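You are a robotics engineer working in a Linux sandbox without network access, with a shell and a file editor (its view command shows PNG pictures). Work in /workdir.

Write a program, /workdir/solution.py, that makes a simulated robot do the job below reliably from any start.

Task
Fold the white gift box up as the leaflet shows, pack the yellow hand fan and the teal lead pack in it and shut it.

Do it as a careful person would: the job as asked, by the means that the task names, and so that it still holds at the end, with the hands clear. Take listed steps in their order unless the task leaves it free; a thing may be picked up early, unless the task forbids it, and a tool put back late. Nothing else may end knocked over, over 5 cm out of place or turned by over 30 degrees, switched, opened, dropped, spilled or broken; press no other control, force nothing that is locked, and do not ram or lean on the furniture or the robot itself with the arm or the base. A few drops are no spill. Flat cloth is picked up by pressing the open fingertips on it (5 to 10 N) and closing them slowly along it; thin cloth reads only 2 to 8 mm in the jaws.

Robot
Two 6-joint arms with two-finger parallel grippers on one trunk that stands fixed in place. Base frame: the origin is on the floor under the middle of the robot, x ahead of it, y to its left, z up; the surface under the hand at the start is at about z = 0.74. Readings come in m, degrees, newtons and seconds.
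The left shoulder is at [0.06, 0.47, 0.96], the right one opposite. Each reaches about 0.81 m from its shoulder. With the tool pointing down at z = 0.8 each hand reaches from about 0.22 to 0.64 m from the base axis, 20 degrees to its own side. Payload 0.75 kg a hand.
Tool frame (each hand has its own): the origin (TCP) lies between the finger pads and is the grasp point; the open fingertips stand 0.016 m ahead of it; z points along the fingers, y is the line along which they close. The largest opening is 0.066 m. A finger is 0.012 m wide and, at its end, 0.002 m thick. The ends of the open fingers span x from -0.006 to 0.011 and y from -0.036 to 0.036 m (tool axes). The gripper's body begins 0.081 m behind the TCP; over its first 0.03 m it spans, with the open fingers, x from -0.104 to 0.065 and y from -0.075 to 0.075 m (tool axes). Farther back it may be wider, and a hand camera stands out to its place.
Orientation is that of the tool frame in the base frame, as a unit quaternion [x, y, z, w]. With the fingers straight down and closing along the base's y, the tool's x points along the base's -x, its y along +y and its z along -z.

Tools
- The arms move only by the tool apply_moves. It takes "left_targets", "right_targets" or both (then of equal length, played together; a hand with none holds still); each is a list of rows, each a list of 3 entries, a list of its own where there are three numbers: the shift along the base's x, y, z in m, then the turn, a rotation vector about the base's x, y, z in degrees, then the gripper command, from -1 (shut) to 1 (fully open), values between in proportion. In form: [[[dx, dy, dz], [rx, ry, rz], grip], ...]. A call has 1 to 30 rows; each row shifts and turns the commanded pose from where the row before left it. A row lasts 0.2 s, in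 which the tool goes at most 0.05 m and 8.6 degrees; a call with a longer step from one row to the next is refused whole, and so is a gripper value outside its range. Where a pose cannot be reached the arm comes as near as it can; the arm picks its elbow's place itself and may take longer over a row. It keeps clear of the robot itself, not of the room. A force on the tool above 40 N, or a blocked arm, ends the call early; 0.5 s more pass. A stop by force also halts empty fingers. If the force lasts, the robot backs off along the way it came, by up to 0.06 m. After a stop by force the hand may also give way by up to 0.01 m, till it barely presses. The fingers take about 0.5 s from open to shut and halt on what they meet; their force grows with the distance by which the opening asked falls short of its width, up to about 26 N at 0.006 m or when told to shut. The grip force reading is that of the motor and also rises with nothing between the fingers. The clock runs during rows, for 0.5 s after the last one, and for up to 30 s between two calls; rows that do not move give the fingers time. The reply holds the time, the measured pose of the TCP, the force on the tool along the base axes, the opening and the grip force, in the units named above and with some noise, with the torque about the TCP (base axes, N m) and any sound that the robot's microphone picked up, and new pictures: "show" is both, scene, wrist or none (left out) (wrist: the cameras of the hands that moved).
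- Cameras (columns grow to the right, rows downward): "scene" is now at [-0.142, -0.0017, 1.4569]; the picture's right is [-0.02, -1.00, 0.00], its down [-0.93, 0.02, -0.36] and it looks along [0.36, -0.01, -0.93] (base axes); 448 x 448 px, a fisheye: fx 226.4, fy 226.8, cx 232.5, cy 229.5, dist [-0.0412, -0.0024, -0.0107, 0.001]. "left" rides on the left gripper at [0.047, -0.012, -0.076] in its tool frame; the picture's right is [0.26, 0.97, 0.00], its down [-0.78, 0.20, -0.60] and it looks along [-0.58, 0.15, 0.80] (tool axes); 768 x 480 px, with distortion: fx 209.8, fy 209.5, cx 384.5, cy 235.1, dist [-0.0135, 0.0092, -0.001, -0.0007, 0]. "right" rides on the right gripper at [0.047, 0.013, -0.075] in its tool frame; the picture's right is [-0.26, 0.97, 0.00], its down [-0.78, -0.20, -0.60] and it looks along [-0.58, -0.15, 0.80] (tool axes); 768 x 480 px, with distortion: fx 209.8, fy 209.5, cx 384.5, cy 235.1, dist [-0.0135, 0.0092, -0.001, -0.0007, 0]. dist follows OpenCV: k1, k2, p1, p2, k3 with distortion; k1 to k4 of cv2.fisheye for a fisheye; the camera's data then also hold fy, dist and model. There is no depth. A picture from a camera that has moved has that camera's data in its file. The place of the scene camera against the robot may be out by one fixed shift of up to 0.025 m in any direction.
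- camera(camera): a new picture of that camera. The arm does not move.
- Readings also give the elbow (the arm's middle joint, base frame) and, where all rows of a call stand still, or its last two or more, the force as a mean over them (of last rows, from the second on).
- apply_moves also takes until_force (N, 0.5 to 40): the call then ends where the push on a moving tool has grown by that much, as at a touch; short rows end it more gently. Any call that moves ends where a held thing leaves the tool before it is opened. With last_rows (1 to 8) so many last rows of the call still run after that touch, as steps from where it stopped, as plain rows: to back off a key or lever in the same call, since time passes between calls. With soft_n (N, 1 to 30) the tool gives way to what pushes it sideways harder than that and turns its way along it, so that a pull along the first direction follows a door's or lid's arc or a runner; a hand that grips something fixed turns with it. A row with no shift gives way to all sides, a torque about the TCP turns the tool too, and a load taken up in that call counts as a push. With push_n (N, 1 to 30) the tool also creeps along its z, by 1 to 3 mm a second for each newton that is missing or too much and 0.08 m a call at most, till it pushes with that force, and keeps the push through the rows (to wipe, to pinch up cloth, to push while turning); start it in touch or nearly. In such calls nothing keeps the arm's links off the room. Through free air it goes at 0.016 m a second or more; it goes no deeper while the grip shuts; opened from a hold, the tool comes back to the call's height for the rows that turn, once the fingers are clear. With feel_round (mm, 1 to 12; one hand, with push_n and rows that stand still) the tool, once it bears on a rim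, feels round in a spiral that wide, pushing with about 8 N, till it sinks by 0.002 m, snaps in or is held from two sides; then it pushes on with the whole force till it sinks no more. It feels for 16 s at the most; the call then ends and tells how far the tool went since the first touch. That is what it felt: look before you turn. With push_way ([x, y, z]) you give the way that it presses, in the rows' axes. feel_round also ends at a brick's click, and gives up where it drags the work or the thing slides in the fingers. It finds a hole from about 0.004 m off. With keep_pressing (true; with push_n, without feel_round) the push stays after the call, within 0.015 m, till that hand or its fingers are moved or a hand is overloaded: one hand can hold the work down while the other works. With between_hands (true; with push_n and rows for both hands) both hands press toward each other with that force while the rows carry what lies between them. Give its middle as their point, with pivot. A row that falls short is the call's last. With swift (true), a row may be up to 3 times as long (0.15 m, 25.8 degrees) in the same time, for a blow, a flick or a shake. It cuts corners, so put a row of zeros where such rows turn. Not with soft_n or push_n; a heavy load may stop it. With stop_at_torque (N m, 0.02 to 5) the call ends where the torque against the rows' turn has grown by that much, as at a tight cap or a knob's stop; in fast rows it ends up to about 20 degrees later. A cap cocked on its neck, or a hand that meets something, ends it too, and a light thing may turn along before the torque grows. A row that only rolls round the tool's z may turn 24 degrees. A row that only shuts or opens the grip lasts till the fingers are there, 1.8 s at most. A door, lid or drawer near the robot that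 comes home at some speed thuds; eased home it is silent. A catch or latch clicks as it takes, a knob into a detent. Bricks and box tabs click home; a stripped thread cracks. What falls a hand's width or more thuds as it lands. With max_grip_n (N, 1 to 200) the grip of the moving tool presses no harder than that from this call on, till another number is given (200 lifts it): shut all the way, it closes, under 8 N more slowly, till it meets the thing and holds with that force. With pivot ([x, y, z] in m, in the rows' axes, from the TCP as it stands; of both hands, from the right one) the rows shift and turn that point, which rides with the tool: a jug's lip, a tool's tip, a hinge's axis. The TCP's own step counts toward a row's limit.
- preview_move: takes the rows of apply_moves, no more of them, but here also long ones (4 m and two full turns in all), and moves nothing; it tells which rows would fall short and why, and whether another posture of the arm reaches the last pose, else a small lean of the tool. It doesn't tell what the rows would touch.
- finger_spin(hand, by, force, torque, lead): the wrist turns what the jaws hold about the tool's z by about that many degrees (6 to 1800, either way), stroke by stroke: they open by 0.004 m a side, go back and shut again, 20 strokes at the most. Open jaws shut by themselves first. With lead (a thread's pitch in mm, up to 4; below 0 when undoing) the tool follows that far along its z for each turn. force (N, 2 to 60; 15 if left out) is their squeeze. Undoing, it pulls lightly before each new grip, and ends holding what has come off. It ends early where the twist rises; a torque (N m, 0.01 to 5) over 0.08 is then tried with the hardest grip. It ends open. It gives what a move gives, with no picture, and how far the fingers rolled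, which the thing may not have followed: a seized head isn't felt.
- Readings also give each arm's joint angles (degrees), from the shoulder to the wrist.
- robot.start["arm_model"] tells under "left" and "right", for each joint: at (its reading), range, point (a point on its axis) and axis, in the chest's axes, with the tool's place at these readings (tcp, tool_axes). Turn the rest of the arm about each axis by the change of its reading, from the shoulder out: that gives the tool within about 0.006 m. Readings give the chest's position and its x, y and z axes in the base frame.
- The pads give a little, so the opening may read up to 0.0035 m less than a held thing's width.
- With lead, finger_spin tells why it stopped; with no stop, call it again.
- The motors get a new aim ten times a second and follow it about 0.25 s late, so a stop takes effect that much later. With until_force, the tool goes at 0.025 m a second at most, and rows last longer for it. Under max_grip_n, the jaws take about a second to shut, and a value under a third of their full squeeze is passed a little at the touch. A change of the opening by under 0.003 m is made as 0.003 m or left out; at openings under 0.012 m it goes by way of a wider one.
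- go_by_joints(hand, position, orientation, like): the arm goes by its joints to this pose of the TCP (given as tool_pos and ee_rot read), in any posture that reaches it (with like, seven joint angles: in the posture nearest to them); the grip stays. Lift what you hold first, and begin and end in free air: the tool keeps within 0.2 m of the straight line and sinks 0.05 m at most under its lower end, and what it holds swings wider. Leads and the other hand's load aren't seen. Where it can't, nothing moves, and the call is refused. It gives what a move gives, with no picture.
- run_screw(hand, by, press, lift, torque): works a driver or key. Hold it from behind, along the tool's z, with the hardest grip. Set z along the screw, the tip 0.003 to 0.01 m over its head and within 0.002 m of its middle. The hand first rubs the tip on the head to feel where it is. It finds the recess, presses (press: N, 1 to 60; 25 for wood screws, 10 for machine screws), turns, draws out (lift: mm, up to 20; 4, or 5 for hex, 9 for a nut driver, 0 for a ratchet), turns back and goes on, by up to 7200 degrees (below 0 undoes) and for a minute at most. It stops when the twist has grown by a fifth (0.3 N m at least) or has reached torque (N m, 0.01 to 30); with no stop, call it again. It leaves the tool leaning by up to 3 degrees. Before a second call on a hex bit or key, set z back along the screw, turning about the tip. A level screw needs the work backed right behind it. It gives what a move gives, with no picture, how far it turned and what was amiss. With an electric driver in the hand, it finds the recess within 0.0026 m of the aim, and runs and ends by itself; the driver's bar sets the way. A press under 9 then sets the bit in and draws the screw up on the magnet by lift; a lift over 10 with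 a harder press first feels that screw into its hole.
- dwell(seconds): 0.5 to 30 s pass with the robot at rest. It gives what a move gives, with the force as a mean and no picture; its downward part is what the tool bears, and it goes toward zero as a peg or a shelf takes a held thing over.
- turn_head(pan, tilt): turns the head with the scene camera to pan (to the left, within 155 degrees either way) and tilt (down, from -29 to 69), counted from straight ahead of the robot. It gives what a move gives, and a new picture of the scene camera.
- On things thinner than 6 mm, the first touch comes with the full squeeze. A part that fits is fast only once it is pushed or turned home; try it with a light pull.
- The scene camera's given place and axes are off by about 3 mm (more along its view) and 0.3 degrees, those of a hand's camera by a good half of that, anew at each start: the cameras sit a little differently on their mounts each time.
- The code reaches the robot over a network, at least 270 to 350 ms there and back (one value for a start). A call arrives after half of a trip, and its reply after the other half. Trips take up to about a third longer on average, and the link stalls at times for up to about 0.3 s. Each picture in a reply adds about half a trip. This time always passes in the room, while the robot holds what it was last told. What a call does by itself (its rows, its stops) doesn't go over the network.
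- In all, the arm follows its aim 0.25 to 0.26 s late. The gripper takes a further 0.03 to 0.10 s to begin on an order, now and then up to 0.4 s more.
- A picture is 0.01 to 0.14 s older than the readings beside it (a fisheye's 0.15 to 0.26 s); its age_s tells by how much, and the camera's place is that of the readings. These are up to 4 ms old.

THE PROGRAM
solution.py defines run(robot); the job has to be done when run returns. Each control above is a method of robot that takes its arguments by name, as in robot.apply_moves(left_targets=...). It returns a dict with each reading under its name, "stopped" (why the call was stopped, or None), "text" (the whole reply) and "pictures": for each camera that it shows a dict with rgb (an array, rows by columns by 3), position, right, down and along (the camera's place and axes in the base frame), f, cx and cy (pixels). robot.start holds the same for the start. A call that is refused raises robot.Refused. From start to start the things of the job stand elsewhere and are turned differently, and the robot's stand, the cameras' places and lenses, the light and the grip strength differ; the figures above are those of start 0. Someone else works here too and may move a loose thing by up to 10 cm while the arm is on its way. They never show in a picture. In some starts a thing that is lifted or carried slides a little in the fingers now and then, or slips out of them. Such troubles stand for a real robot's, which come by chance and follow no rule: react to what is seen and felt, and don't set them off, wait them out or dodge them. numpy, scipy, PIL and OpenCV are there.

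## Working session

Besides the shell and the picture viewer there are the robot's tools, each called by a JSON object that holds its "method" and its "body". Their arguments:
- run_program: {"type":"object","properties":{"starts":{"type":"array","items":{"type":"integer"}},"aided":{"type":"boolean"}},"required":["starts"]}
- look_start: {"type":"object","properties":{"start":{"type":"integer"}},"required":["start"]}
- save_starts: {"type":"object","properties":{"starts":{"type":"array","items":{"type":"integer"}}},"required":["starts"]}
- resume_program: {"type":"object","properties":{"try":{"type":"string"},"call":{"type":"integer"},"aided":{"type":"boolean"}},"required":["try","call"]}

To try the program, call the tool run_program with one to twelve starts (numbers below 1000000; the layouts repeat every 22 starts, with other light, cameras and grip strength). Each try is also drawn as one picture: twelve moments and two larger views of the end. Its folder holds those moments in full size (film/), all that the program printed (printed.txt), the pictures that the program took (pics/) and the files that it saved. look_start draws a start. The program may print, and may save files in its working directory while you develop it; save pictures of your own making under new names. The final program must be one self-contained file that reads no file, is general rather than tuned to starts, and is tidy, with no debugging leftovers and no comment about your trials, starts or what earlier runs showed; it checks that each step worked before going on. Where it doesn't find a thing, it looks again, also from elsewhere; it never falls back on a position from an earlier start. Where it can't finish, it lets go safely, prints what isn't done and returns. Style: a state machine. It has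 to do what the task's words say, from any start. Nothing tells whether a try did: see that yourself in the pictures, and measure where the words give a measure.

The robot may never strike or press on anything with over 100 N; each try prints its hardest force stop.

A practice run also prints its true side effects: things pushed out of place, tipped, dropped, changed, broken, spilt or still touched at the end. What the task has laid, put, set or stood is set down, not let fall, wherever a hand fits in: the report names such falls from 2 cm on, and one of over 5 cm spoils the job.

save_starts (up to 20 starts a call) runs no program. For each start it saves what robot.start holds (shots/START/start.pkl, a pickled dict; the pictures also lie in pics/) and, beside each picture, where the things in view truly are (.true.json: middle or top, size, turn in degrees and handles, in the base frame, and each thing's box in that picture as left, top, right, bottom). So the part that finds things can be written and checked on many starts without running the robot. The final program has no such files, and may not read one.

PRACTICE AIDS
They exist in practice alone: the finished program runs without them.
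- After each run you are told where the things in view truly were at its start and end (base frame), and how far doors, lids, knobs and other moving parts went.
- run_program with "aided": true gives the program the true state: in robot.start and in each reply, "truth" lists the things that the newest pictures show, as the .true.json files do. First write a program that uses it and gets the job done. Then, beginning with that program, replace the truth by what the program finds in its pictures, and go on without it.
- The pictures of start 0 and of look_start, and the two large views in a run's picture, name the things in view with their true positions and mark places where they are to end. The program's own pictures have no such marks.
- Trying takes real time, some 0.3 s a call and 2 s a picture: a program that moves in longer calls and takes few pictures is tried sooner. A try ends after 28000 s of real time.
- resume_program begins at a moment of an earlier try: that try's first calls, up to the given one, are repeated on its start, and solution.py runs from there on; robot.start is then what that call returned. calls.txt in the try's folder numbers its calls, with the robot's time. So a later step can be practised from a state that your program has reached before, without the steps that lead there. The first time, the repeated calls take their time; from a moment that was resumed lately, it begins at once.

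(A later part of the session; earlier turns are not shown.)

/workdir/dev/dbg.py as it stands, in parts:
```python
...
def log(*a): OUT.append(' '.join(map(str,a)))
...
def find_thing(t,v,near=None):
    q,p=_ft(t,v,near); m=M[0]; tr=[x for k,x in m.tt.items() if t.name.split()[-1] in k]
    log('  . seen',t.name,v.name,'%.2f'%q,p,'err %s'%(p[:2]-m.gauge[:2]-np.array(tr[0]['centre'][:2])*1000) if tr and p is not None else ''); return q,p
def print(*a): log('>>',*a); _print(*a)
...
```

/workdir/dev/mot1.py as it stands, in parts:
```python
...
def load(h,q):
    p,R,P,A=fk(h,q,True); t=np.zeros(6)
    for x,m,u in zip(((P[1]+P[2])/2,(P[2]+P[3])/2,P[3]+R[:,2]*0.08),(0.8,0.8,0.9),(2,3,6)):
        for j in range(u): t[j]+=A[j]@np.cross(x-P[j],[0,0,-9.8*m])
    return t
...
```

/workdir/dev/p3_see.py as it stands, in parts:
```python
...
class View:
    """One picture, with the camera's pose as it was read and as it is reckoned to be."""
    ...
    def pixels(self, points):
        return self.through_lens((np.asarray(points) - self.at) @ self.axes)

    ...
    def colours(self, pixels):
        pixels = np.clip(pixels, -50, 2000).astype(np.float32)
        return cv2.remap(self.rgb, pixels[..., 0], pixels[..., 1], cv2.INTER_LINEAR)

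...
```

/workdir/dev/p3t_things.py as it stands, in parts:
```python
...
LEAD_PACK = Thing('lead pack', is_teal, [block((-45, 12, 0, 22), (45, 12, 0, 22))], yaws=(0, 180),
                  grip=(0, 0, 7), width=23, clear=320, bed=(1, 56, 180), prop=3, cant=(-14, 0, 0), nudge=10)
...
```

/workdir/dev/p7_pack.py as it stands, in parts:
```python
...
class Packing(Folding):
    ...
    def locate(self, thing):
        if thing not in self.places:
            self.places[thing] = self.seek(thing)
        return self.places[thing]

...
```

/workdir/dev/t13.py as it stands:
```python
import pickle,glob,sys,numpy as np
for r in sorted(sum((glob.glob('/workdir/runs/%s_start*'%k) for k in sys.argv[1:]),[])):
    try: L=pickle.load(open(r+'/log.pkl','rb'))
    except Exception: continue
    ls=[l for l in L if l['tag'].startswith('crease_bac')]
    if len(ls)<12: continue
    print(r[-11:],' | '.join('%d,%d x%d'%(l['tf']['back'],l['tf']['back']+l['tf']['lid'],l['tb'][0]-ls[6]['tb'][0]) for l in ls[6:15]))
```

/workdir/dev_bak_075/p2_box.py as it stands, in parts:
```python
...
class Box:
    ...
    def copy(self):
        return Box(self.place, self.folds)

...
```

```bash
cd /workdir; cat dev/dall; cat dev/dry.py | head -80; python3 dev/t13.py 080 | head -30
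```

```text
#!/bin/bash
# dall LAYOUTS STEPS : dry runs, two at a time
cd /workdir; echo $1 | tr ',' '\n' | xargs -P2 -I{} sh -c "OMP_NUM_THREADS=1 timeout 120 python3 dev/dry.py {} '$2' > /tmp/dry_{}.txt 2>&1"; for i in $(echo $1 | tr ',' ' '); do grep -v '^time' /tmp/dry_$i.txt | cut -c1-220; done
"""dry.py x,y,yaw|all step,step [eyes] [moves] : kinematic dry run, reports reach and clearance, draws the end pose of moves"""
import sys,os
exec(open(os.path.dirname(os.path.abspath(__file__))+'/viewer.py').read().split("if __name__")[0])
for f in('p5_hands','p6_job','p7_pack','p8_lid','p9_run'): exec(open(f'{D}/{f}.py').read())
np.set_printoptions(precision=0,suppress=True,linewidth=200)
exec('def caller'+open(D+'/dbg.py').read().split('def caller')[1].split('OUT=')[0])
LAY=[(365,-142,-29),(305,-15,-31),(312,18,4),(331,29,-7),(338,-105,30),(341,78,-24),(259,34,-14),(337,9,-9),(296,-35,-16),(299,-58,-15),(323,2,-30),(291,80,13),(318,58,-6),(332,-47,0),(254,22,5),(297,-46,2),(283,-63,-4),(281,18,-10),(287,-13,-6),(329,-56,24),(282,-70,-24),(286,-5,-23)]
TH=[((522,285,-55),(353,-448,29)),((439,250,139),(326,-320,-145)),((448,446,-15),(440,-285,-155)),((549,343,13),(421,-259,108)),((510,328,47),(312,-442,-11)),((553,484,107),(510,-275,-106)),((428,422,74),(420,-283,80)),((540,305,-92),(391,-346,-88)),((388,401,90),(542,-295,-152)),((451,248,-67),(295,-485,-116)),((339,397,154),(363,-354,-33)),((433,377,113),(486,-211,34)),((437,383,13),(570,-195,61)),((507,245,-12),(480,-331,77)),((250,371,147),(374,-389,-11)),((504,304,-79),(413,-484,146)),((380,341,-58),(405,-329,-14)),((514,338,-45),(490,-234,69)),((450,432,-149),(424,-341,107)),((431,339,126),(320,-406,152)),((406,406,-71),(278,-391,-70)),((312,425,110),(352,-410,-48))]
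class Dry(Job):
    def __init__(s,place):
        s.box=s.plan=Box(place); s.clicks=0; s.ims=[]; s.t=0; s.n=0; s.eyes=''; s.only=None; s.shape=None; s.mute=False; s.places={}; s.latched=set(); s.creased=set(); s.load=None
        s.near,s.far=sorted(HANDS,key=lambda h:np.linalg.norm(s.wing_grip(h,s.box).tip-shoulder(h)))
        s.goal={h:lookout(h,310,SIDE[h]*130+np.clip(place[1],-60,60),110,50,30) for h in HANDS}; s.q={h:s.goal[h].joints(h) for h in HANDS}
        s.reply={'text':'click','stopped':None}
    def pose(s,h): return s.goal[h]
    def settle(s,*a): pass
    def recover(s,*a): pass
    def view(s,c): return s
    def seek(s,t):
        for x,y,spin in((330,380,0),(380,160,0),(460,480,45),(330,300,90))[:int(os.environ.get('S',1))]: s.travel({h:lookout(h,x,y*k,230,spin) for h,k in SIDE.items()})
        return s.true[t]
    def lies_still(s,*a): return True
    def bedded(s,*a): return True
    def lid_lies_flat(s): return True
    def verify(s,*a): s.box=s.plan
    def holds(s,*a): return True
    def roof_angles(s): return 135,120
    def gap(s,h): return max(s.goal[h].gap,9)
    def call(s,*a,**k): pass
    def look(s,*a,**k): pass
    def inspect(s,*a,**k): s.box=s.plan
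    def move(s,paths,step=30,turn=7,rest=0,**k):
        tag=caller(); s.n+=1; s.clicks+=1; W={}; free='travel' in tag or 'let_go' in tag; s.shape=None if free else s.plan if 0 else None
        paths={h:p if isinstance(p,list) else [p] for h,p in paths.items()}
        B=box_solids(s.shape if s.shape and not free else s.box)
        for i in range(max(map(len,paths.values()))):
            legs={h:(s.goal[h],p[min(i,len(p)-1)]) for h,p in paths.items()}
            n=1+int(max(max(np.linalg.norm(b.tip-a.tip)/step,np.linalg.norm(to_vector(b.axes@a.axes.T))/turn) for a,b in legs.values())); s.t+=n*.2
            for j in range(1,n+1):
                for h,(a,b) in legs.items():
                    s.goal[h]=a.toward(b,j/n); q=s.goal[h].joints(h,s.q[h])
                    if q is None: W[h+' UNREACH']=s.goal[h].tip; continue
                    if (q<JOINT_MIN).any() or (q>JOINT_MAX).any() or np.abs(q-s.q[h]).max()>60: W[h+' LIMIT']=q.round()
                    if q[4]<15: W[h+' singular']=min(W.get(h+' singular',99),round(q[4]))
                    if q[2]<30: W[h+' stretched']=round(q[2])
                    s.q[h]=q
                if (j==n or j%3==0) and not s.mute:
                    S={h:hand_solids(s.goal[h],h) for h in HANDS}
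                    hits=[('L'+a,'R'+b,d) for a,b,d in near(S['left'],S['right'],24)]
                    for h in paths:
                        hits+=[(h[0]+a,b,d) for a,b,d in near(S[h],ROOM,22) if not(b=='table' and(a[0]=='f' or d>12))]
                        if free: hits+=[(h[0]+a,b,d) for a,b,d in near(S[h],B,3) if not(a[0]=='f' and b=='floor')]
                    for a,b,d in hits: W[a+'/'+b]=min(W.get(a+'/'+b,99),d)
        s.t+=0.9+rest*.2
        for h in HANDS if not s.mute else():
            for a,b,d in near(hand_solids(s.goal[h],h),B,5):
                if os.environ.get('F') and(a[0]!='f' or a=='fore'): W[h[0]+a+'/'+b]=d
        if W and not s.mute: print(' ',s.n,tag,str(W).replace("'",'').replace('array',''))
        if(s.only is None and not free) or s.n in(s.only or()): s.ims+=[draw(s.shape if s.shape and not free else s.box,s.goal,s.box.axes@EYES[e],text='%d %s'%(s.n,tag),size=(260,240),scale=.6) for e in s.eyes if not s.mute]
        if free: s.shape=None
        return True
if __name__=='__main__':
    a=sys.argv[1]
    for place in LAY if a=='all' else [LAY[int(i)] for i in a.split(',')]:
        m=Dry(place); m.true=dict(zip((HAND_FAN,LEAD_PACK),np.array(TH[LAY.index(place)],float))); m.eyes=sys.argv[3] if len(sys.argv)>3 else ''; print(LAY.index(place),place)
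        if len(sys.argv)>4: m.only=list(map(int,sys.argv[4:]))
        names=still_to_do('clear the table'); loud=sys.argv[2].split(',')
        for k,name in enumerate(names):
            m.mute=not any(w in name for w in loud); STATES[name][0](m)
            if not any(w in n for w in loud for n in names[k+1:]): break
    print('time',round(m.t))
    if m.ims: sheet(m.ims,5 if len(m.eyes)==1 else 6 if len(m.eyes)==3 else 4)
080_start56 41,9 x0 | 41,0 x0 | 70,2 x0 | 94,7 x0 | 115,14 x0 | 114,14 x-1 | 147,27 x-1 | 149,27 x-1 | 160,25 x-1
080_start58 86,11 x0 | 109,16 x0 | 110,16 x0 | 145,23 x0 | 147,23 x0 | 155,21 x-1 | 158,21 x-2 | 163,23 x-2 | 151,22 x-7
080_start59 92,7 x0 | 113,14 x0 | 114,14 x0 | 145,27 x1 | 148,27 x1 | 158,26 x1 | 163,25 x-1 | 165,25 x-1 | 152,22 x-6
080_start60 91,9 x0 | 115,15 x0 | 115,15 x0 | 145,27 x0 | 149,27 x0 | 159,26 x0 | 165,26 x-2 | 166,26 x-2 | 155,23 x-7
080_start61 92,6 x0 | 112,15 x0 | 112,15 x0 | 145,28 x0 | 149,27 x0 | 158,26 x0 | 163,25 x-1 | 165,25 x-1 | 152,22 x-8
080_start62 93,6 x0 | 113,15 x0 | 113,15 x-1 | 145,26 x-1 | 147,26 x-1 | 157,24 x-1 | 161,23 x-3 | 164,24 x-3 | 150,22 x-8
080_start63 95,6 x0 | 115,14 x0 | 115,14 x0 | 145,27 x1 | 149,27 x0 | 158,24 x0 | 164,24 x-2 | 165,25 x-2 | 153,22 x-6
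080_start64 91,7 x0 | 111,15 x0 | 111,15 x0 | 145,26 x0 | 149,26 x0 | 158,23 x-1 | 163,23 x-2 | 164,24 x-2 | 151,22 x-6
080_start65 92,7 x0 | 114,14 x0 | 114,14 x0 | 145,27 x0 | 149,27 x0 | 159,26 x-1 | 164,25 x-2 | 165,25 x-3 | 152,23 x-8
080_start66 88,9 x0 | 109,17 x0 | 110,17 x-1 | 144,25 x-1 | 150,20 x-3 | 155,16 x-9 | 157,17 x-9 | 160,20 x-8 | 149,19 x-12
080_start67 92,6 x0 | 113,14 x0 | 113,14 x0 | 146,26 x0 | 149,26 x0 | 159,24 x0 | 164,24 x-2 | 165,25 x-2 | 152,22 x-7
```

```bash
cd /workdir; for s in 62 63 65 66 67; do echo -- $s; awk '/== pack the lead/{p=1} /== fold the wings/{p=0} p' runs/080_start$s/dbg.txt | grep -A2 "insp(" | grep seen | cut -c1-100; done; sed -n 1,40p dev/lg.py; ls runs/080_start62/pics | tail -30 | xargs
```

```text
-- 62
  . seen lead pack left 0.66 [390.1  34.5 178.3] err [ -1.7 -11.8]
  . seen lead pack right 0.53 [408.2  53.  182.7] err [16.5  6.8]
  . seen hand fan left 0.57 [391.9 -20.8  88.9] err [ 2.2 -7. ]
  . seen hand fan right 0.79 [391.5   3.5  89.2] err [ 1.7 17.2]
-- 63
  . seen lead pack left 0.45 [370.5  48.6  12.6] err [ 0.2 -2.6]
  . seen lead pack right 0.35 [374.5  55.1  19.2] err [4.3 3.9]
  . seen hand fan left 0.67 [376.4  -8.7  98.4] err [ 1.2 -2.9]
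  . seen hand fan right 0.76 [380.    1.   96.3] err [4.8 6.8]
-- 65
  . seen lead pack left 0.58 [385.5  54.3  -3.1] err [ -0.2 -10.2]
  . seen lead pack right 0.18 [386.9  84.  177.2] err [ 1.1 19.5]
  . seen hand fan left 0.55 [382.6   6.8  87. ] err [ 3.8 -1.6]
  . seen hand fan right 0.76 [380.6  21.8  85.7] err [ 1.8 13.3]
-- 66
  . seen lead pack left 0.60 [390.6  48.4   1.6] err [ -1.5 -15.6]
  . seen lead pack right 0.34 [387.8  70.8   6.8] err [-4.3  6.8]
  . seen hand fan left 0.52 [389.6   1.9  90.8] err [ 1.4 -9.2]
  . seen hand fan right 0.78 [389.1  17.9  88.9] err [1.  6.9]
-- 67
  . seen lead pack left 0.59 [407.5  74.7 180.3] err [  1.5 -13.2]
  . seen lead pack right 0.35 [406.1  90.8   6.1] err [0.1 2.9]
  . seen hand fan left 0.58 [410.8  19.5  87.9] err [ 3.8 -7.5]
  . seen hand fan right 0.73 [411.1  35.5  87.8] err [4.1 8.6]
"""lg.py RUN a b [names] : per-call forces, tips and true folds"""
import sys,glob
exec(open('/workdir/dev/viewer.py').read().split("if __name__")[0])
np.set_printoptions(precision=1,suppress=True,linewidth=200)
L=pickle.load(open(sorted(glob.glob(f'/workdir/runs/{sys.argv[1]}*'))[-1]+'/log.pkl','rb'))
sh=lambda n: n if ' ' not in n else ''.join(w[0] for w in n.split())
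for l in L:
    if int(sys.argv[2])<=l['n']<=int(sys.argv[3]):
        r=l['r']; st=pickle.loads(l['state']); b=Box(**st['box']); _,P=logged(l) if l['tb'] else (0,{})
        print(l['n'],l['tag'][:14].ljust(14),'t%.0f'%r['time_s'],*['%s %s g%.1f F%s'%(h[0],b.local(P[h].tip),P[h].gap,np.round(r[h+'_ft_force']).astype(int)) for h in HANDS],l['tb'],*['%s=%.0f'%(sh(k),v) for k,v in l['tf'].items() if sh(k) in sys.argv[4:]])
360_left.json 360_left.png 361_right.json 361_right.png 362_left.json 362_left.png 363_right.json 363_right.png 377_scene.json 377_scene.png 378_left.json 378_left.png 379_right.json 379_right.png 386_scene.json 386_scene.png 387_left.json 387_left.png 401_scene.json 401_scene.png 402_left.json 402_left.png 403_right.json 403_right.png 429_left.json 429_left.png 430_right.json 430_right.png 432_left.json 432_left.png
```

```bash
cd /workdir; grep -n "insp\|==" runs/080_start63/dbg.txt | awk '/pack the lead/{p=1} p' | head -6 | cut -c1-80; python3 - <<'E'
import pickle,numpy as np,cv2
ims=[]
for s in (63,65):
    L=pickle.load(open(f'runs/080_start{s}/log.pkl','rb'))
    c=[l for l in L if l['tag'].startswith('bedded') or l['tag'].startswith('verify<confirm') or 'pack' in l['tag']]
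    c=[l for l in L if 'bedded' in l['tag']][:2]
    row=[]
    for l in c:
        for k,p in l['r']['pictures'].items():
            print(s,l['n'],l['tag'],k); row.append(np.asarray(p['rgb'])[0:400,130:640])
    ims.append(np.hstack(row) if len(row)==2 else np.hstack(row*2))
cv2.imwrite('v.png',np.vstack(ims)[...,::-1])
E
```

```text
220:== pack the lead pack 266 t600
225:  insp(115+8207* 115+8208) 273 t612 [367.  -6.  10.] err [ 1.4  0.8 -0.3] li
238:  insp(218+15624* 220+15627) 289 t648 [370.  -3.   7.] err [-0.8 -0.2 -0.2] 
241:== pack the hand fan 291 t648
246:  insp(113+7920* 112+7920) 297 t661 [371.  -3.   7.] err [-0.3 -0.6 -0.5] li
258:  insp(220+13742* 220+13742) 311 t688 [371.  -3.   7.] err [-0.6 -0.2 -0.2] 
63 290 bedded<pack left
63 291 bedded<pack right
65 329 bedded<pack left
65 330 bedded<pack right
```

View /workdir/v.png

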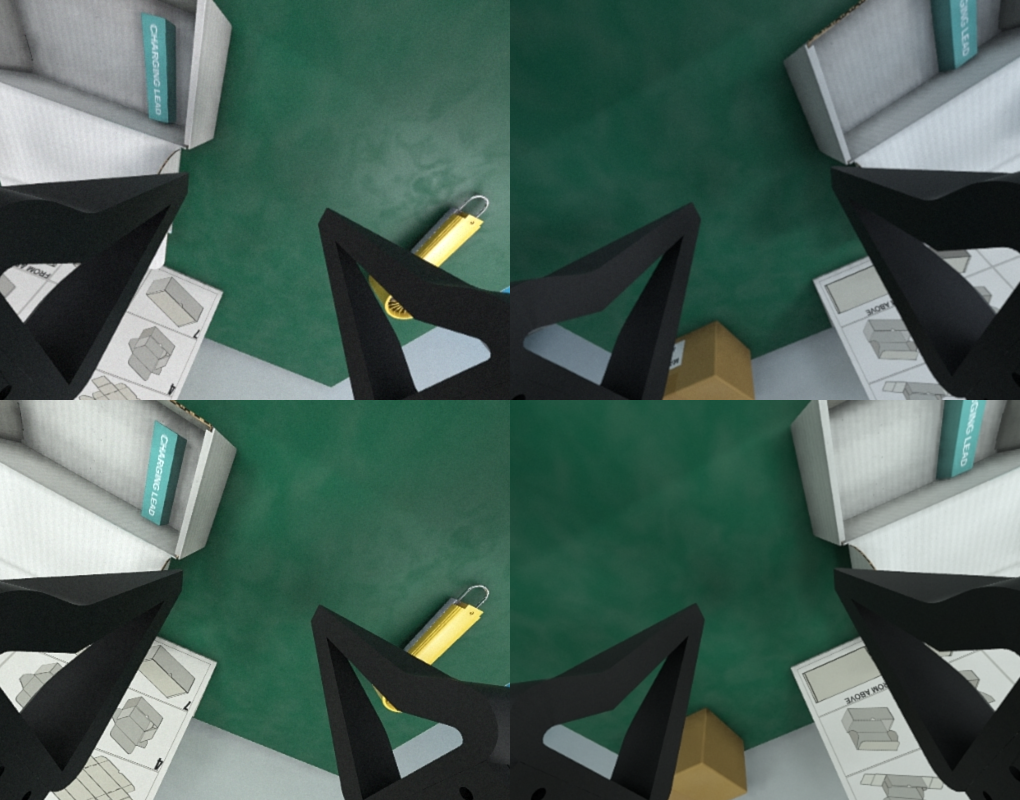

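```bash
cd /workdir; python3 - <<'E'
import pickle,numpy as np,cv2
L=pickle.load(open(f'runs/080_start56/log.pkl','rb'))
c=[l for l in L if l['n']>299 and l['r']['pictures'] and l['tag'].startswith('take')][:1]
L2=pickle.load(open(f'runs/080_start60/log.pkl','rb'))
c+=[l for l in L2 if l['n']>290 and l['r']['pictures'] and l['tag'].startswith('take')][:1]
row=[]
for l in c:
    for k,p in l['r']['pictures'].items():
        print(l['n'],l['tag'],k,np.round(p['position'],3)); row.append(np.asarray(p['rgb'])[0:400,130:640])
cv2.imwrite('v.png',np.hstack(row)[...,::-1])
E
```

```text
311 take<lay left [0.34  0.05  0.895]
293 take<lay right [0.328 0.003 0.887]
```

View /workdir/v.png

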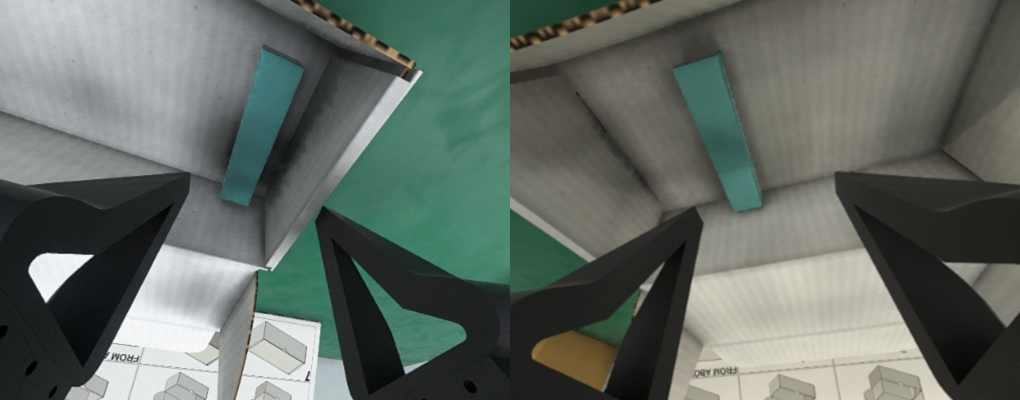

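```bash
cd /workdir; cat > dev/t18.py <<'E'
"""things found in all logged hand pictures of take/bedded, under variants of is_teal"""
import sys,glob
exec(open('/workdir/dev/viewer.py').read().split("if __name__")[0])
np.set_printoptions(precision=2,suppress=True,linewidth=200)
def teal(g):
    def f(c):
        red, blue = c[..., 0] / (c[..., 1] + 0.01) - 1, c[..., 2] / (c[..., 1] + 0.01) - 1
        return (blue > 0.14) & (blue < 0.45) & (blue > 0.5 * red) & (red > 0.05) & (c[..., 1] > g)
    return f
if __name__=='__main__':
  for run in sorted(glob.glob('/workdir/runs/080_*')):
    L=pickle.load(open(run+'/log.pkl','rb')); k=0
    for l in L:
        tr=[x for n,x in l['tt'].items() if 'pack' in n]
        if not tr or not l['r']['pictures'] or not l['tag'].startswith(('take','bedded','seek')): continue
        c=np.array(tr[0]['centre'])*1000+[*l['gauge'][:2],0]
        for name in l['r']['pictures']:
            v=View(name,l['r']); v.locate(l['error'][name])
            px=v.pixels(c[None])[0]
            if name!='scene' and(np.linalg.norm(v.at-c)>330 or not(20<px[0]<750 and 20<px[1]<400)): continue
            k+=1
            if k>12: continue
            out=[]
            for g in(0.9,0.6,0.4):
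                LEAD_PACK.colour=teal(g); q,p=find_thing(LEAD_PACK,v,None if 'seek' in l['tag'] else c)
                out.append('%.2f %3.0f'%(q,np.linalg.norm(p[:2]-c[:2]) if p is not None else -1))
            print(run[-2:],l['n'],l['tag'][:6],name[0],' | '.join(out),v.colours(v.pixels((c+[0,0,11])[None,None]))[0,0]/v.mat)
E
grep -n "p3t\|exec" dev/viewer.py | head -5; timeout 550 python3 dev/t18.py 2>&1 | head -120
```

```text
4:    for f in('p1_arm','p2_box','p3_see','p3t_things','p4_move'): exec(open(f'{D}/{f}.py').read())
56 9 seek<l s 0.39   8 | 0.39   8 | 0.39   8 [3.37 2.05 2.54]
56 14 seek<l s 0.40   8 | 0.40   8 | 0.40   8 [3.43 2.15 2.65]
56 18 take<c r 0.77   8 | 0.79   7 | 0.79   6 [3.52 2.25 2.91]
56 20 take<c r 0.79   8 | 0.81   7 | 0.81   7 [3.24 2.09 2.69]
56 30 seek<l s 0.54  11 | 0.56  10 | 0.56  10 [2.89 1.86 2.32]
56 281 take<l r 0.77   7 | 0.79   7 | 0.79   7 [3.46 1.89 2.42]
56 283 take<l r 0.77   7 | 0.80   8 | 0.80   8 [3.17 1.72 2.21]
56 300 bedded l 0.35   7 | 0.35   6 | 0.35   6 [1.86 1.6  2.02]
56 303 seek<l s 0.20 619 | 0.19 651 | 0.19 651 [2.19 1.66 2.11]
56 307 seek<l s 0.21 651 | 0.21 651 | 0.21 651 [1.63 1.29 1.64]
56 308 seek<l l 0.68   6 | 0.76   3 | 0.81   2 [1.37 1.23 1.55]
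56 311 take<l l 0.00  -1 | 0.00  -1 | 0.10   2 [0.71 0.73 0.87]
57 9 seek<l s 0.69   2 | 0.69   2 | 0.69   2 [3.66 2.38 3.01]
57 13 take<c r 0.75   4 | 0.75   4 | 0.75   4 [3.28 2.1  2.71]
57 15 take<c r 0.74   4 | 0.74   4 | 0.74   4 [3.03 2.   2.57]
57 25 seek<l s 0.77   1 | 0.77   1 | 0.77   1 [3.71 2.29 2.94]
58 10 seek<l s 0.74   1 | 0.82   1 | 0.82   1 [3.01 1.96 2.52]
58 12 seek<l r 0.74   1 | 0.74   2 | 0.74   2 [4.14 2.29 3.02]
58 14 seek<l s 0.74   2 | 0.80   0 | 0.80   0 [2.98 1.95 2.51]
58 16 seek<l r 0.75   1 | 0.75   1 | 0.75   1 [4.15 2.3  3.03]
58 287 take<l r 0.78   2 | 0.78   2 | 0.78   2 [5.21 2.73 3.6 ]
58 289 take<l r 0.78   2 | 0.78   2 | 0.78   2 [5.3  2.74 3.62]
59 9 seek<l s 0.84   1 | 0.84   1 | 0.84   1 [3.6  2.33 3.07]
59 13 seek<l s 0.84   1 | 0.84   1 | 0.84   1 [3.59 2.33 3.07]
60 9 seek<l s 0.79   1 | 0.79   1 | 0.79   1 [3.28 2.24 2.88]
60 13 take<c r 0.84   2 | 0.84   2 | 0.84   2 [4.18 2.58 3.34]
60 15 take<c r 0.84   2 | 0.84   2 | 0.84   2 [3.9  2.46 3.18]
60 27 seek<l s 0.84   1 | 0.84   1 | 0.84   1 [3.12 2.16 2.77]
60 269 take<l r 0.83   3 | 0.83   3 | 0.83   3 [4.01 2.33 3.04]
60 271 take<l r 0.85   3 | 0.85   3 | 0.85   3 [3.37 2.   2.6 ]
60 287 bedded r 0.61  12 | 0.77   6 | 0.77   6 [2.38 1.88 2.4 ]
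60 289 seek<l s 0.17 655 | 0.17 655 | 0.13 619 [2.34 1.9  2.44]
60 293 take<l r 0.86   1 | 0.86   2 | 0.86   2 [1.21 1.09 1.33]
60 295 take<l r 0.89   1 | 0.89   2 | 0.89   2 [1.75 1.47 1.83]
60 297 take<l r 0.89   1 | 0.89   1 | 0.89   1 [1.28 1.14 1.41]
60 316 take<l r 0.88   1 | 0.88   2 | 0.88   2 [1.39 1.19 1.49]
61 9 seek<l s 0.84   3 | 0.84   3 | 0.84   3 [2.76 1.83 2.47]
61 14 take<c r 0.85   1 | 0.85   1 | 0.85   1 [3.96 2.21 2.92]
61 16 take<c r 0.86   2 | 0.86   2 | 0.86   2 [3.89 2.15 2.87]
61 27 seek<l s 0.81   3 | 0.81   3 | 0.81   3 [2.83 1.87 2.56]
61 267 take<l r 0.85   2 | 0.85   2 | 0.85   2 [2.86 1.73 2.23]
61 269 take<l r 0.86   2 | 0.86   2 | 0.86   2 [2.14 1.41 1.8 ]
61 287 bedded l 0.60  10 | 0.73   3 | 0.73   3 [3.64 1.97 2.69]
61 314 bedded l 0.09  36 | 0.11  38 | 0.11  38 [3.86 2.01 1.32]
61 317 seek<l s 0.19 690 | 0.16 574 | 0.18 690 [2.67 1.09 0.59]
61 321 take<l l 0.29  36 | 0.40  31 | 0.48   6 [3.92 2.16 2.86]
61 323 take<l l 0.00  -1 | 0.00  -1 | 0.00  -1 [2.54 1.09 0.59]
61 326 take<l l 0.40  21 | 0.42  33 | 0.40  21 [2.79 1.47 1.95]
62 9 seek<l s 0.81   6 | 0.81   6 | 0.81   6 [3.55 2.34 3.06]
62 14 take<c r 0.80   2 | 0.81   2 | 0.81   2 [4.74 2.57 3.41]
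62 16 take<c r 0.82   2 | 0.82   2 | 0.82   2 [4.32 2.45 3.23]
62 27 seek<l s 0.84   4 | 0.84   4 | 0.84   4 [3.08 2.13 2.74]
62 272 take<l r 0.79   0 | 0.79   0 | 0.79   0 [4.1  2.34 3.07]
62 274 take<l r 0.79   0 | 0.79   0 | 0.79   0 [3.59 2.11 2.71]
62 293 bedded l 0.66  12 | 0.92   2 | 0.92   2 [3.35 2.15 2.75]
62 315 bedded l 0.35  13 | 0.61   3 | 0.61   3 [2.75 1.3  0.88]
63 9 seek<l s 0.79   3 | 0.80   2 | 0.80   2 [2.98 1.99 2.52]
63 11 seek<l r 0.68   2 | 0.68   2 | 0.68   2 [5.05 2.63 3.41]
63 13 seek<l s 0.76   3 | 0.77   2 | 0.77   2 [3.01 1.99 2.53]
63 15 seek<l r 0.68   2 | 0.68   2 | 0.68   2 [5.09 2.65 3.43]
63 269 take<l r 0.76   2 | 0.76   2 | 0.76   2 [4.64 2.48 3.19]
63 271 take<l r 0.77   2 | 0.77   2 | 0.77   2 [4.42 2.4  3.09]
63 290 bedded l 0.45   3 | 0.61   2 | 0.67   2 [2.86 1.89 2.4 ]
63 312 bedded l 0.25   5 | 0.36   1 | 0.45   1 [2.74 1.3  0.66]
64 9 seek<l s 0.69   3 | 0.69   3 | 0.69   3 [3.04 2.05 2.59]
64 11 seek<l r 0.77   1 | 0.77   1 | 0.77   1 [4.54 2.53 3.31]
64 13 take<c r 0.75   3 | 0.75   3 | 0.75   3 [3.34 2.07 2.67]
64 15 take<c r 0.73   3 | 0.75   3 | 0.75   3 [3.37 2.06 2.65]
64 26 seek<l s 0.77   3 | 0.77   3 | 0.77   3 [2.98 2.03 2.54]
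65 9 seek<l s 0.84   7 | 0.82   6 | 0.82   6 [2.46 1.69 2.17]
65 11 seek<l r 0.73   2 | 0.73   2 | 0.73   2 [3.9  2.19 2.84]
65 14 seek<l s 0.85   6 | 0.82   6 | 0.82   6 [2.46 1.68 2.17]
65 16 seek<l r 0.73   2 | 0.74   2 | 0.74   2 [3.82 2.18 2.83]
65 308 take<l r 0.79   3 | 0.80   3 | 0.80   3 [2.95 1.96 2.55]
65 310 take<l r 0.80   3 | 0.81   3 | 0.81   3 [2.89 1.99 2.57]
65 329 bedded l 0.58  10 | 0.79   2 | 0.79   2 [4.2  2.47 3.19]
65 352 bedded l 0.33  11 | 0.45   4 | 0.46   3 [3.93 1.68 0.89]
66 9 seek<l s 0.85   1 | 0.85   1 | 0.85   1 [3.17 2.09 2.72]
66 11 seek<l r 0.81   2 | 0.81   2 | 0.81   2 [4.59 2.55 3.37]
66 13 seek<l s 0.84   3 | 0.84   3 | 0.84   3 [3.17 2.11 2.72]
66 15 seek<l r 0.81   1 | 0.81   1 | 0.81   1 [4.58 2.55 3.36]
66 253 take<l r 0.80   1 | 0.80   1 | 0.80   1 [3.67 2.19 2.81]
66 255 take<l r 0.81   1 | 0.81   1 | 0.81   1 [3.67 2.19 2.81]
66 273 bedded l 0.60  16 | 0.80   8 | 0.86   6 [2.05 1.67 2.09]
66 296 bedded l 0.31  17 | 0.31  30 | 0.51   6 [3.12 1.37 0.65]
67 9 seek<l s 0.79   2 | 0.79   2 | 0.79   2 [3.42 2.21 2.81]
67 11 seek<l r 0.76   3 | 0.76   3 | 0.76   3 [4.95 2.65 3.5 ]
67 13 take<c r 0.76   4 | 0.77   4 | 0.77   4 [3.47 2.04 2.63]
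67 15 take<c r 0.76   4 | 0.77   4 | 0.77   4 [3.56 2.08 2.69]
67 27 seek<l s 0.69   2 | 0.72   3 | 0.72   3 [3.21 2.06 2.64]
67 249 take<l r 0.74   4 | 0.74   4 | 0.74   4 [4.35 2.42 3.18]
67 251 take<l r 0.74   4 | 0.74   4 | 0.74   4 [3.98 2.29 3.  ]
67 267 bedded l 0.59  13 | 0.65  11 | 0.65  11 [3.49 2.26 2.89]
67 290 bedded l 0.35  14 | 0.44  10 | 0.44  10 [2.55 1.19 1.2 ]
```

```bash
cd /workdir; cat > dev/t19.py <<'E'
import sys,glob
exec(open('/workdir/dev/viewer.py').read().split("if __name__")[0])
np.set_printoptions(precision=2,suppress=True,linewidth=200)
def teal(g,r):
    def f(c):
        red, blue = c[..., 0] / (c[..., 1] + 0.01) - 1, c[..., 2] / (c[..., 1] + 0.01) - 1
        return (blue > 0.14) & (blue < 0.45) & (blue > 0.5 * red) & (red > r) & (c[..., 1] > g)
    return f
V=[(0.9,.05),(0.4,.05),(0.4,-.1),(0.4,-.25)]
G=[];F=[]
for run in sorted(glob.glob('/workdir/runs/%s_*'%sys.argv[1])):
    L=pickle.load(open(run+'/log.pkl','rb')); k=0
    for l in L:
        tr=[x for n,x in l['tt'].items() if 'pack' in n]
        if not tr or not l['r']['pictures'] or not l['tag'].startswith(('take','bedded','seek')): continue
        c=np.array(tr[0]['centre'])*1000+[*l['gauge'][:2],0]
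        for name in l['r']['pictures']:
            v=View(name,l['r']); v.locate(l['error'][name])
            px=v.pixels(c[None])[0]
            seen=name=='scene' or(np.linalg.norm(v.at-c)<330 and 20<px[0]<750 and 20<px[1]<400)
            if not seen and 'seek' not in l['tag']: continue
            k+=1
            if k>14: continue
            out=[]
            for g in V:
                LEAD_PACK.colour=teal(*g); q,p=find_thing(LEAD_PACK,v,None if 'seek' in l['tag'] else c)
                out.append((q,np.linalg.norm(p[:2]-c[:2]) if p is not None else 999))
            out=np.array(out)
            if np.ptp(out[1:,0])>.08: print(run[-2:],l['n'],l['tag'][:6],name[0],' | '.join('%.2f %3.0f'%tuple(o) for o in out))
            G.append(out)
G=np.array(G)
for i,g in enumerate(V):
    ok=G[:,i,1]<25; print(g,ok.sum(),'q %.3f'%G[ok,i,0].mean(),'err %.1f'%G[ok,i,1].mean(),'false',np.sort(G[~ok,i,0])[-5:])
E
(timeout 560 python3 dev/t19.py 080 > /tmp/a.txt 2>&1 &  timeout 560 python3 dev/t19.py 079 > /tmp/b.txt 2>&1; wait); cat /tmp/a.txt /tmp/b.txt
```

```text
56 9 seek<l s 0.39   8 | 0.39   8 | 0.19 465 | 0.19 465
56 14 seek<l s 0.40   8 | 0.40   8 | 0.21 464 | 0.21 464
61 28 seek<l l 0.04 1026 | 0.09 1031 | -0.08 1025 | -0.08 1025
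63 10 seek<l l 0.04 1041 | -0.08 1041 | 0.11 1039 | 0.11 1038
63 290 bedded l 0.45   3 | 0.67   2 | 0.95   2 | 0.95   2
63 312 bedded l 0.25   5 | 0.45   1 | 0.62   1 | 0.62   1
64 9 seek<l s 0.69   3 | 0.69   3 | 0.78   2 | 0.78   3
(0.9, 0.05) 95 q 0.720 err 4.4 false [0.06 0.07 0.09 0.17 0.19]
(0.4, 0.05) 95 q 0.747 err 3.4 false [0.36 0.41 0.41 0.43 0.45]
(0.4, -0.1) 93 q 0.766 err 3.2 false [0.36 0.41 0.41 0.43 0.45]
(0.4, -0.25) 93 q 0.766 err 3.2 false [0.36 0.41 0.41 0.43 0.45]
51 9 seek<l s 0.70   2 | 0.74   2 | 0.94   2 | 0.94   2
52 28 seek<l s 0.73   4 | 0.73   4 | 0.81   3 | 0.81   3
53 9 seek<l s 0.63   5 | 0.76   3 | 0.85   2 | 0.85   2
54 10 seek<l s 0.69   2 | 0.69   2 | 0.78   2 | 0.78   2
(0.9, 0.05) 92 q 0.754 err 2.4 false [0.04 0.04 0.04 0.04 0.05]
(0.4, 0.05) 91 q 0.767 err 2.3 false [0.3  0.34 0.35 0.42 0.42]
(0.4, -0.1) 91 q 0.779 err 2.3 false [0.3  0.34 0.35 0.42 0.42]
(0.4, -0.25) 91 q 0.779 err 2.3 false [0.3  0.34 0.35 0.42 0.42]
```

```bash
cd /workdir; cat > /tmp/t.py <<'E'
import sys,glob
exec(open('/workdir/dev/t19.py').read().split("V=[")[0])
ims=[]
for run in sorted(glob.glob('/workdir/runs/080_*')):
    L=pickle.load(open(run+'/log.pkl','rb')); k=0
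    for l in L[:40]:
        tr=[x for n,x in l['tt'].items() if 'pack' in n]
        if not tr or not l['r']['pictures'] or not l['tag'].startswith('seek'): continue
        c=np.array(tr[0]['centre'])*1000+[*l['gauge'][:2],0]
        for name in l['r']['pictures']:
            v=View(name,l['r']); v.locate(l['error'][name])
            LEAD_PACK.colour=teal(.4,-.1); q,p=find_thing(LEAD_PACK,v)
            if p is not None and np.linalg.norm(p[:2]-c[:2])>25 and q>.15:
                print(run[-2:],l['n'],name,'%.2f'%q,p)
                im=v.rgb.copy(); m=LEAD_PACK.colour(v.rgb/v.mat); im[m]=[255,0,255]
                px=v.pixels(np.array([[*p[:2],750]]))[0].astype(int); im=cv2.circle(np.ascontiguousarray(im.astype(np.uint8)),tuple(px.tolist()),25,(255,255,0),2); ims.append(cv2.resize(im,(400,280)))
ims=ims[:6]; ims+=[ims[0]*0]*(6-len(ims))
cv2.imwrite('/workdir/v.png',np.vstack([np.hstack(ims[:3]),np.hstack(ims[3:])])[...,::-1])
E
timeout 500 python3 /tmp/t.py
```

```text
Traceback (most recent call last):
  File "/tmp/t.py", line 2, in <module>
    exec(open('/workdir/dev/t19.py').read().split("V=[")[0])
    ~~~~^^^^^^^^^^^^^^^^^^^^^^^^^^^^^^^^^^^^^^^^^^^^^^^^^^^^
  File "<string>", line 2, in <module>
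  File "<string>", line 4, in <module>
FileNotFoundError: [Errno 2] No such file or directory: '/tmp/p1_arm.py'
```

View /workdir/v.png

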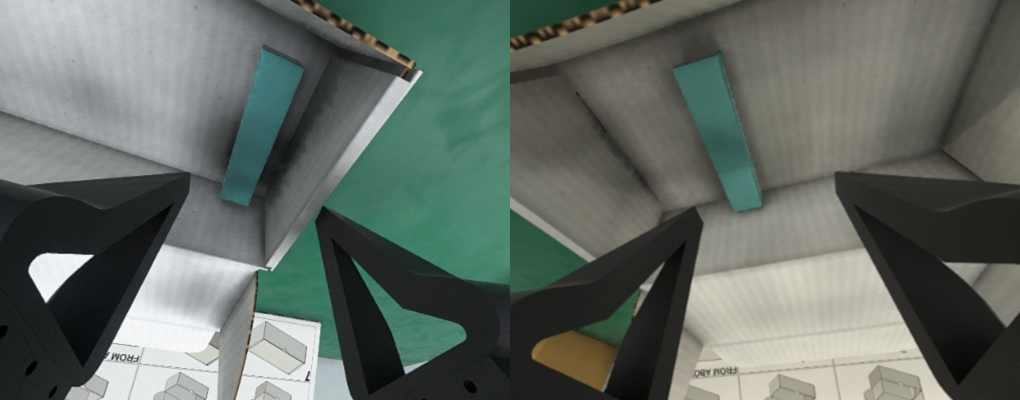

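```bash
cd /workdir; cp /tmp/t.py dev/t20.py; timeout 500 python3 dev/t20.py && echo OK
```

```text
56 9 scene 0.19 [ 331.43 -583.09    1.2 ]
56 11 right 0.36 [ 171.98 -623.05   69.6 ]
56 14 scene 0.21 [ 334.7  -584.07  181.36]
57 10 left 0.20 [453.52 659.29  64.36]
60 10 left 0.41 [471.02 699.99 252.2 ]
60 28 left 0.45 [463.13 694.86  70.96]
65 10 left 0.41 [471.72 690.29 253.1 ]
65 15 left 0.43 [474.54 686.85  72.2 ]
66 14 left 0.21 [472.23 738.08  80.04]
67 10 left 0.26 [448.58 652.89 250.3 ]
67 28 left 0.24 [465.83 692.63  84.  ]
OK
```

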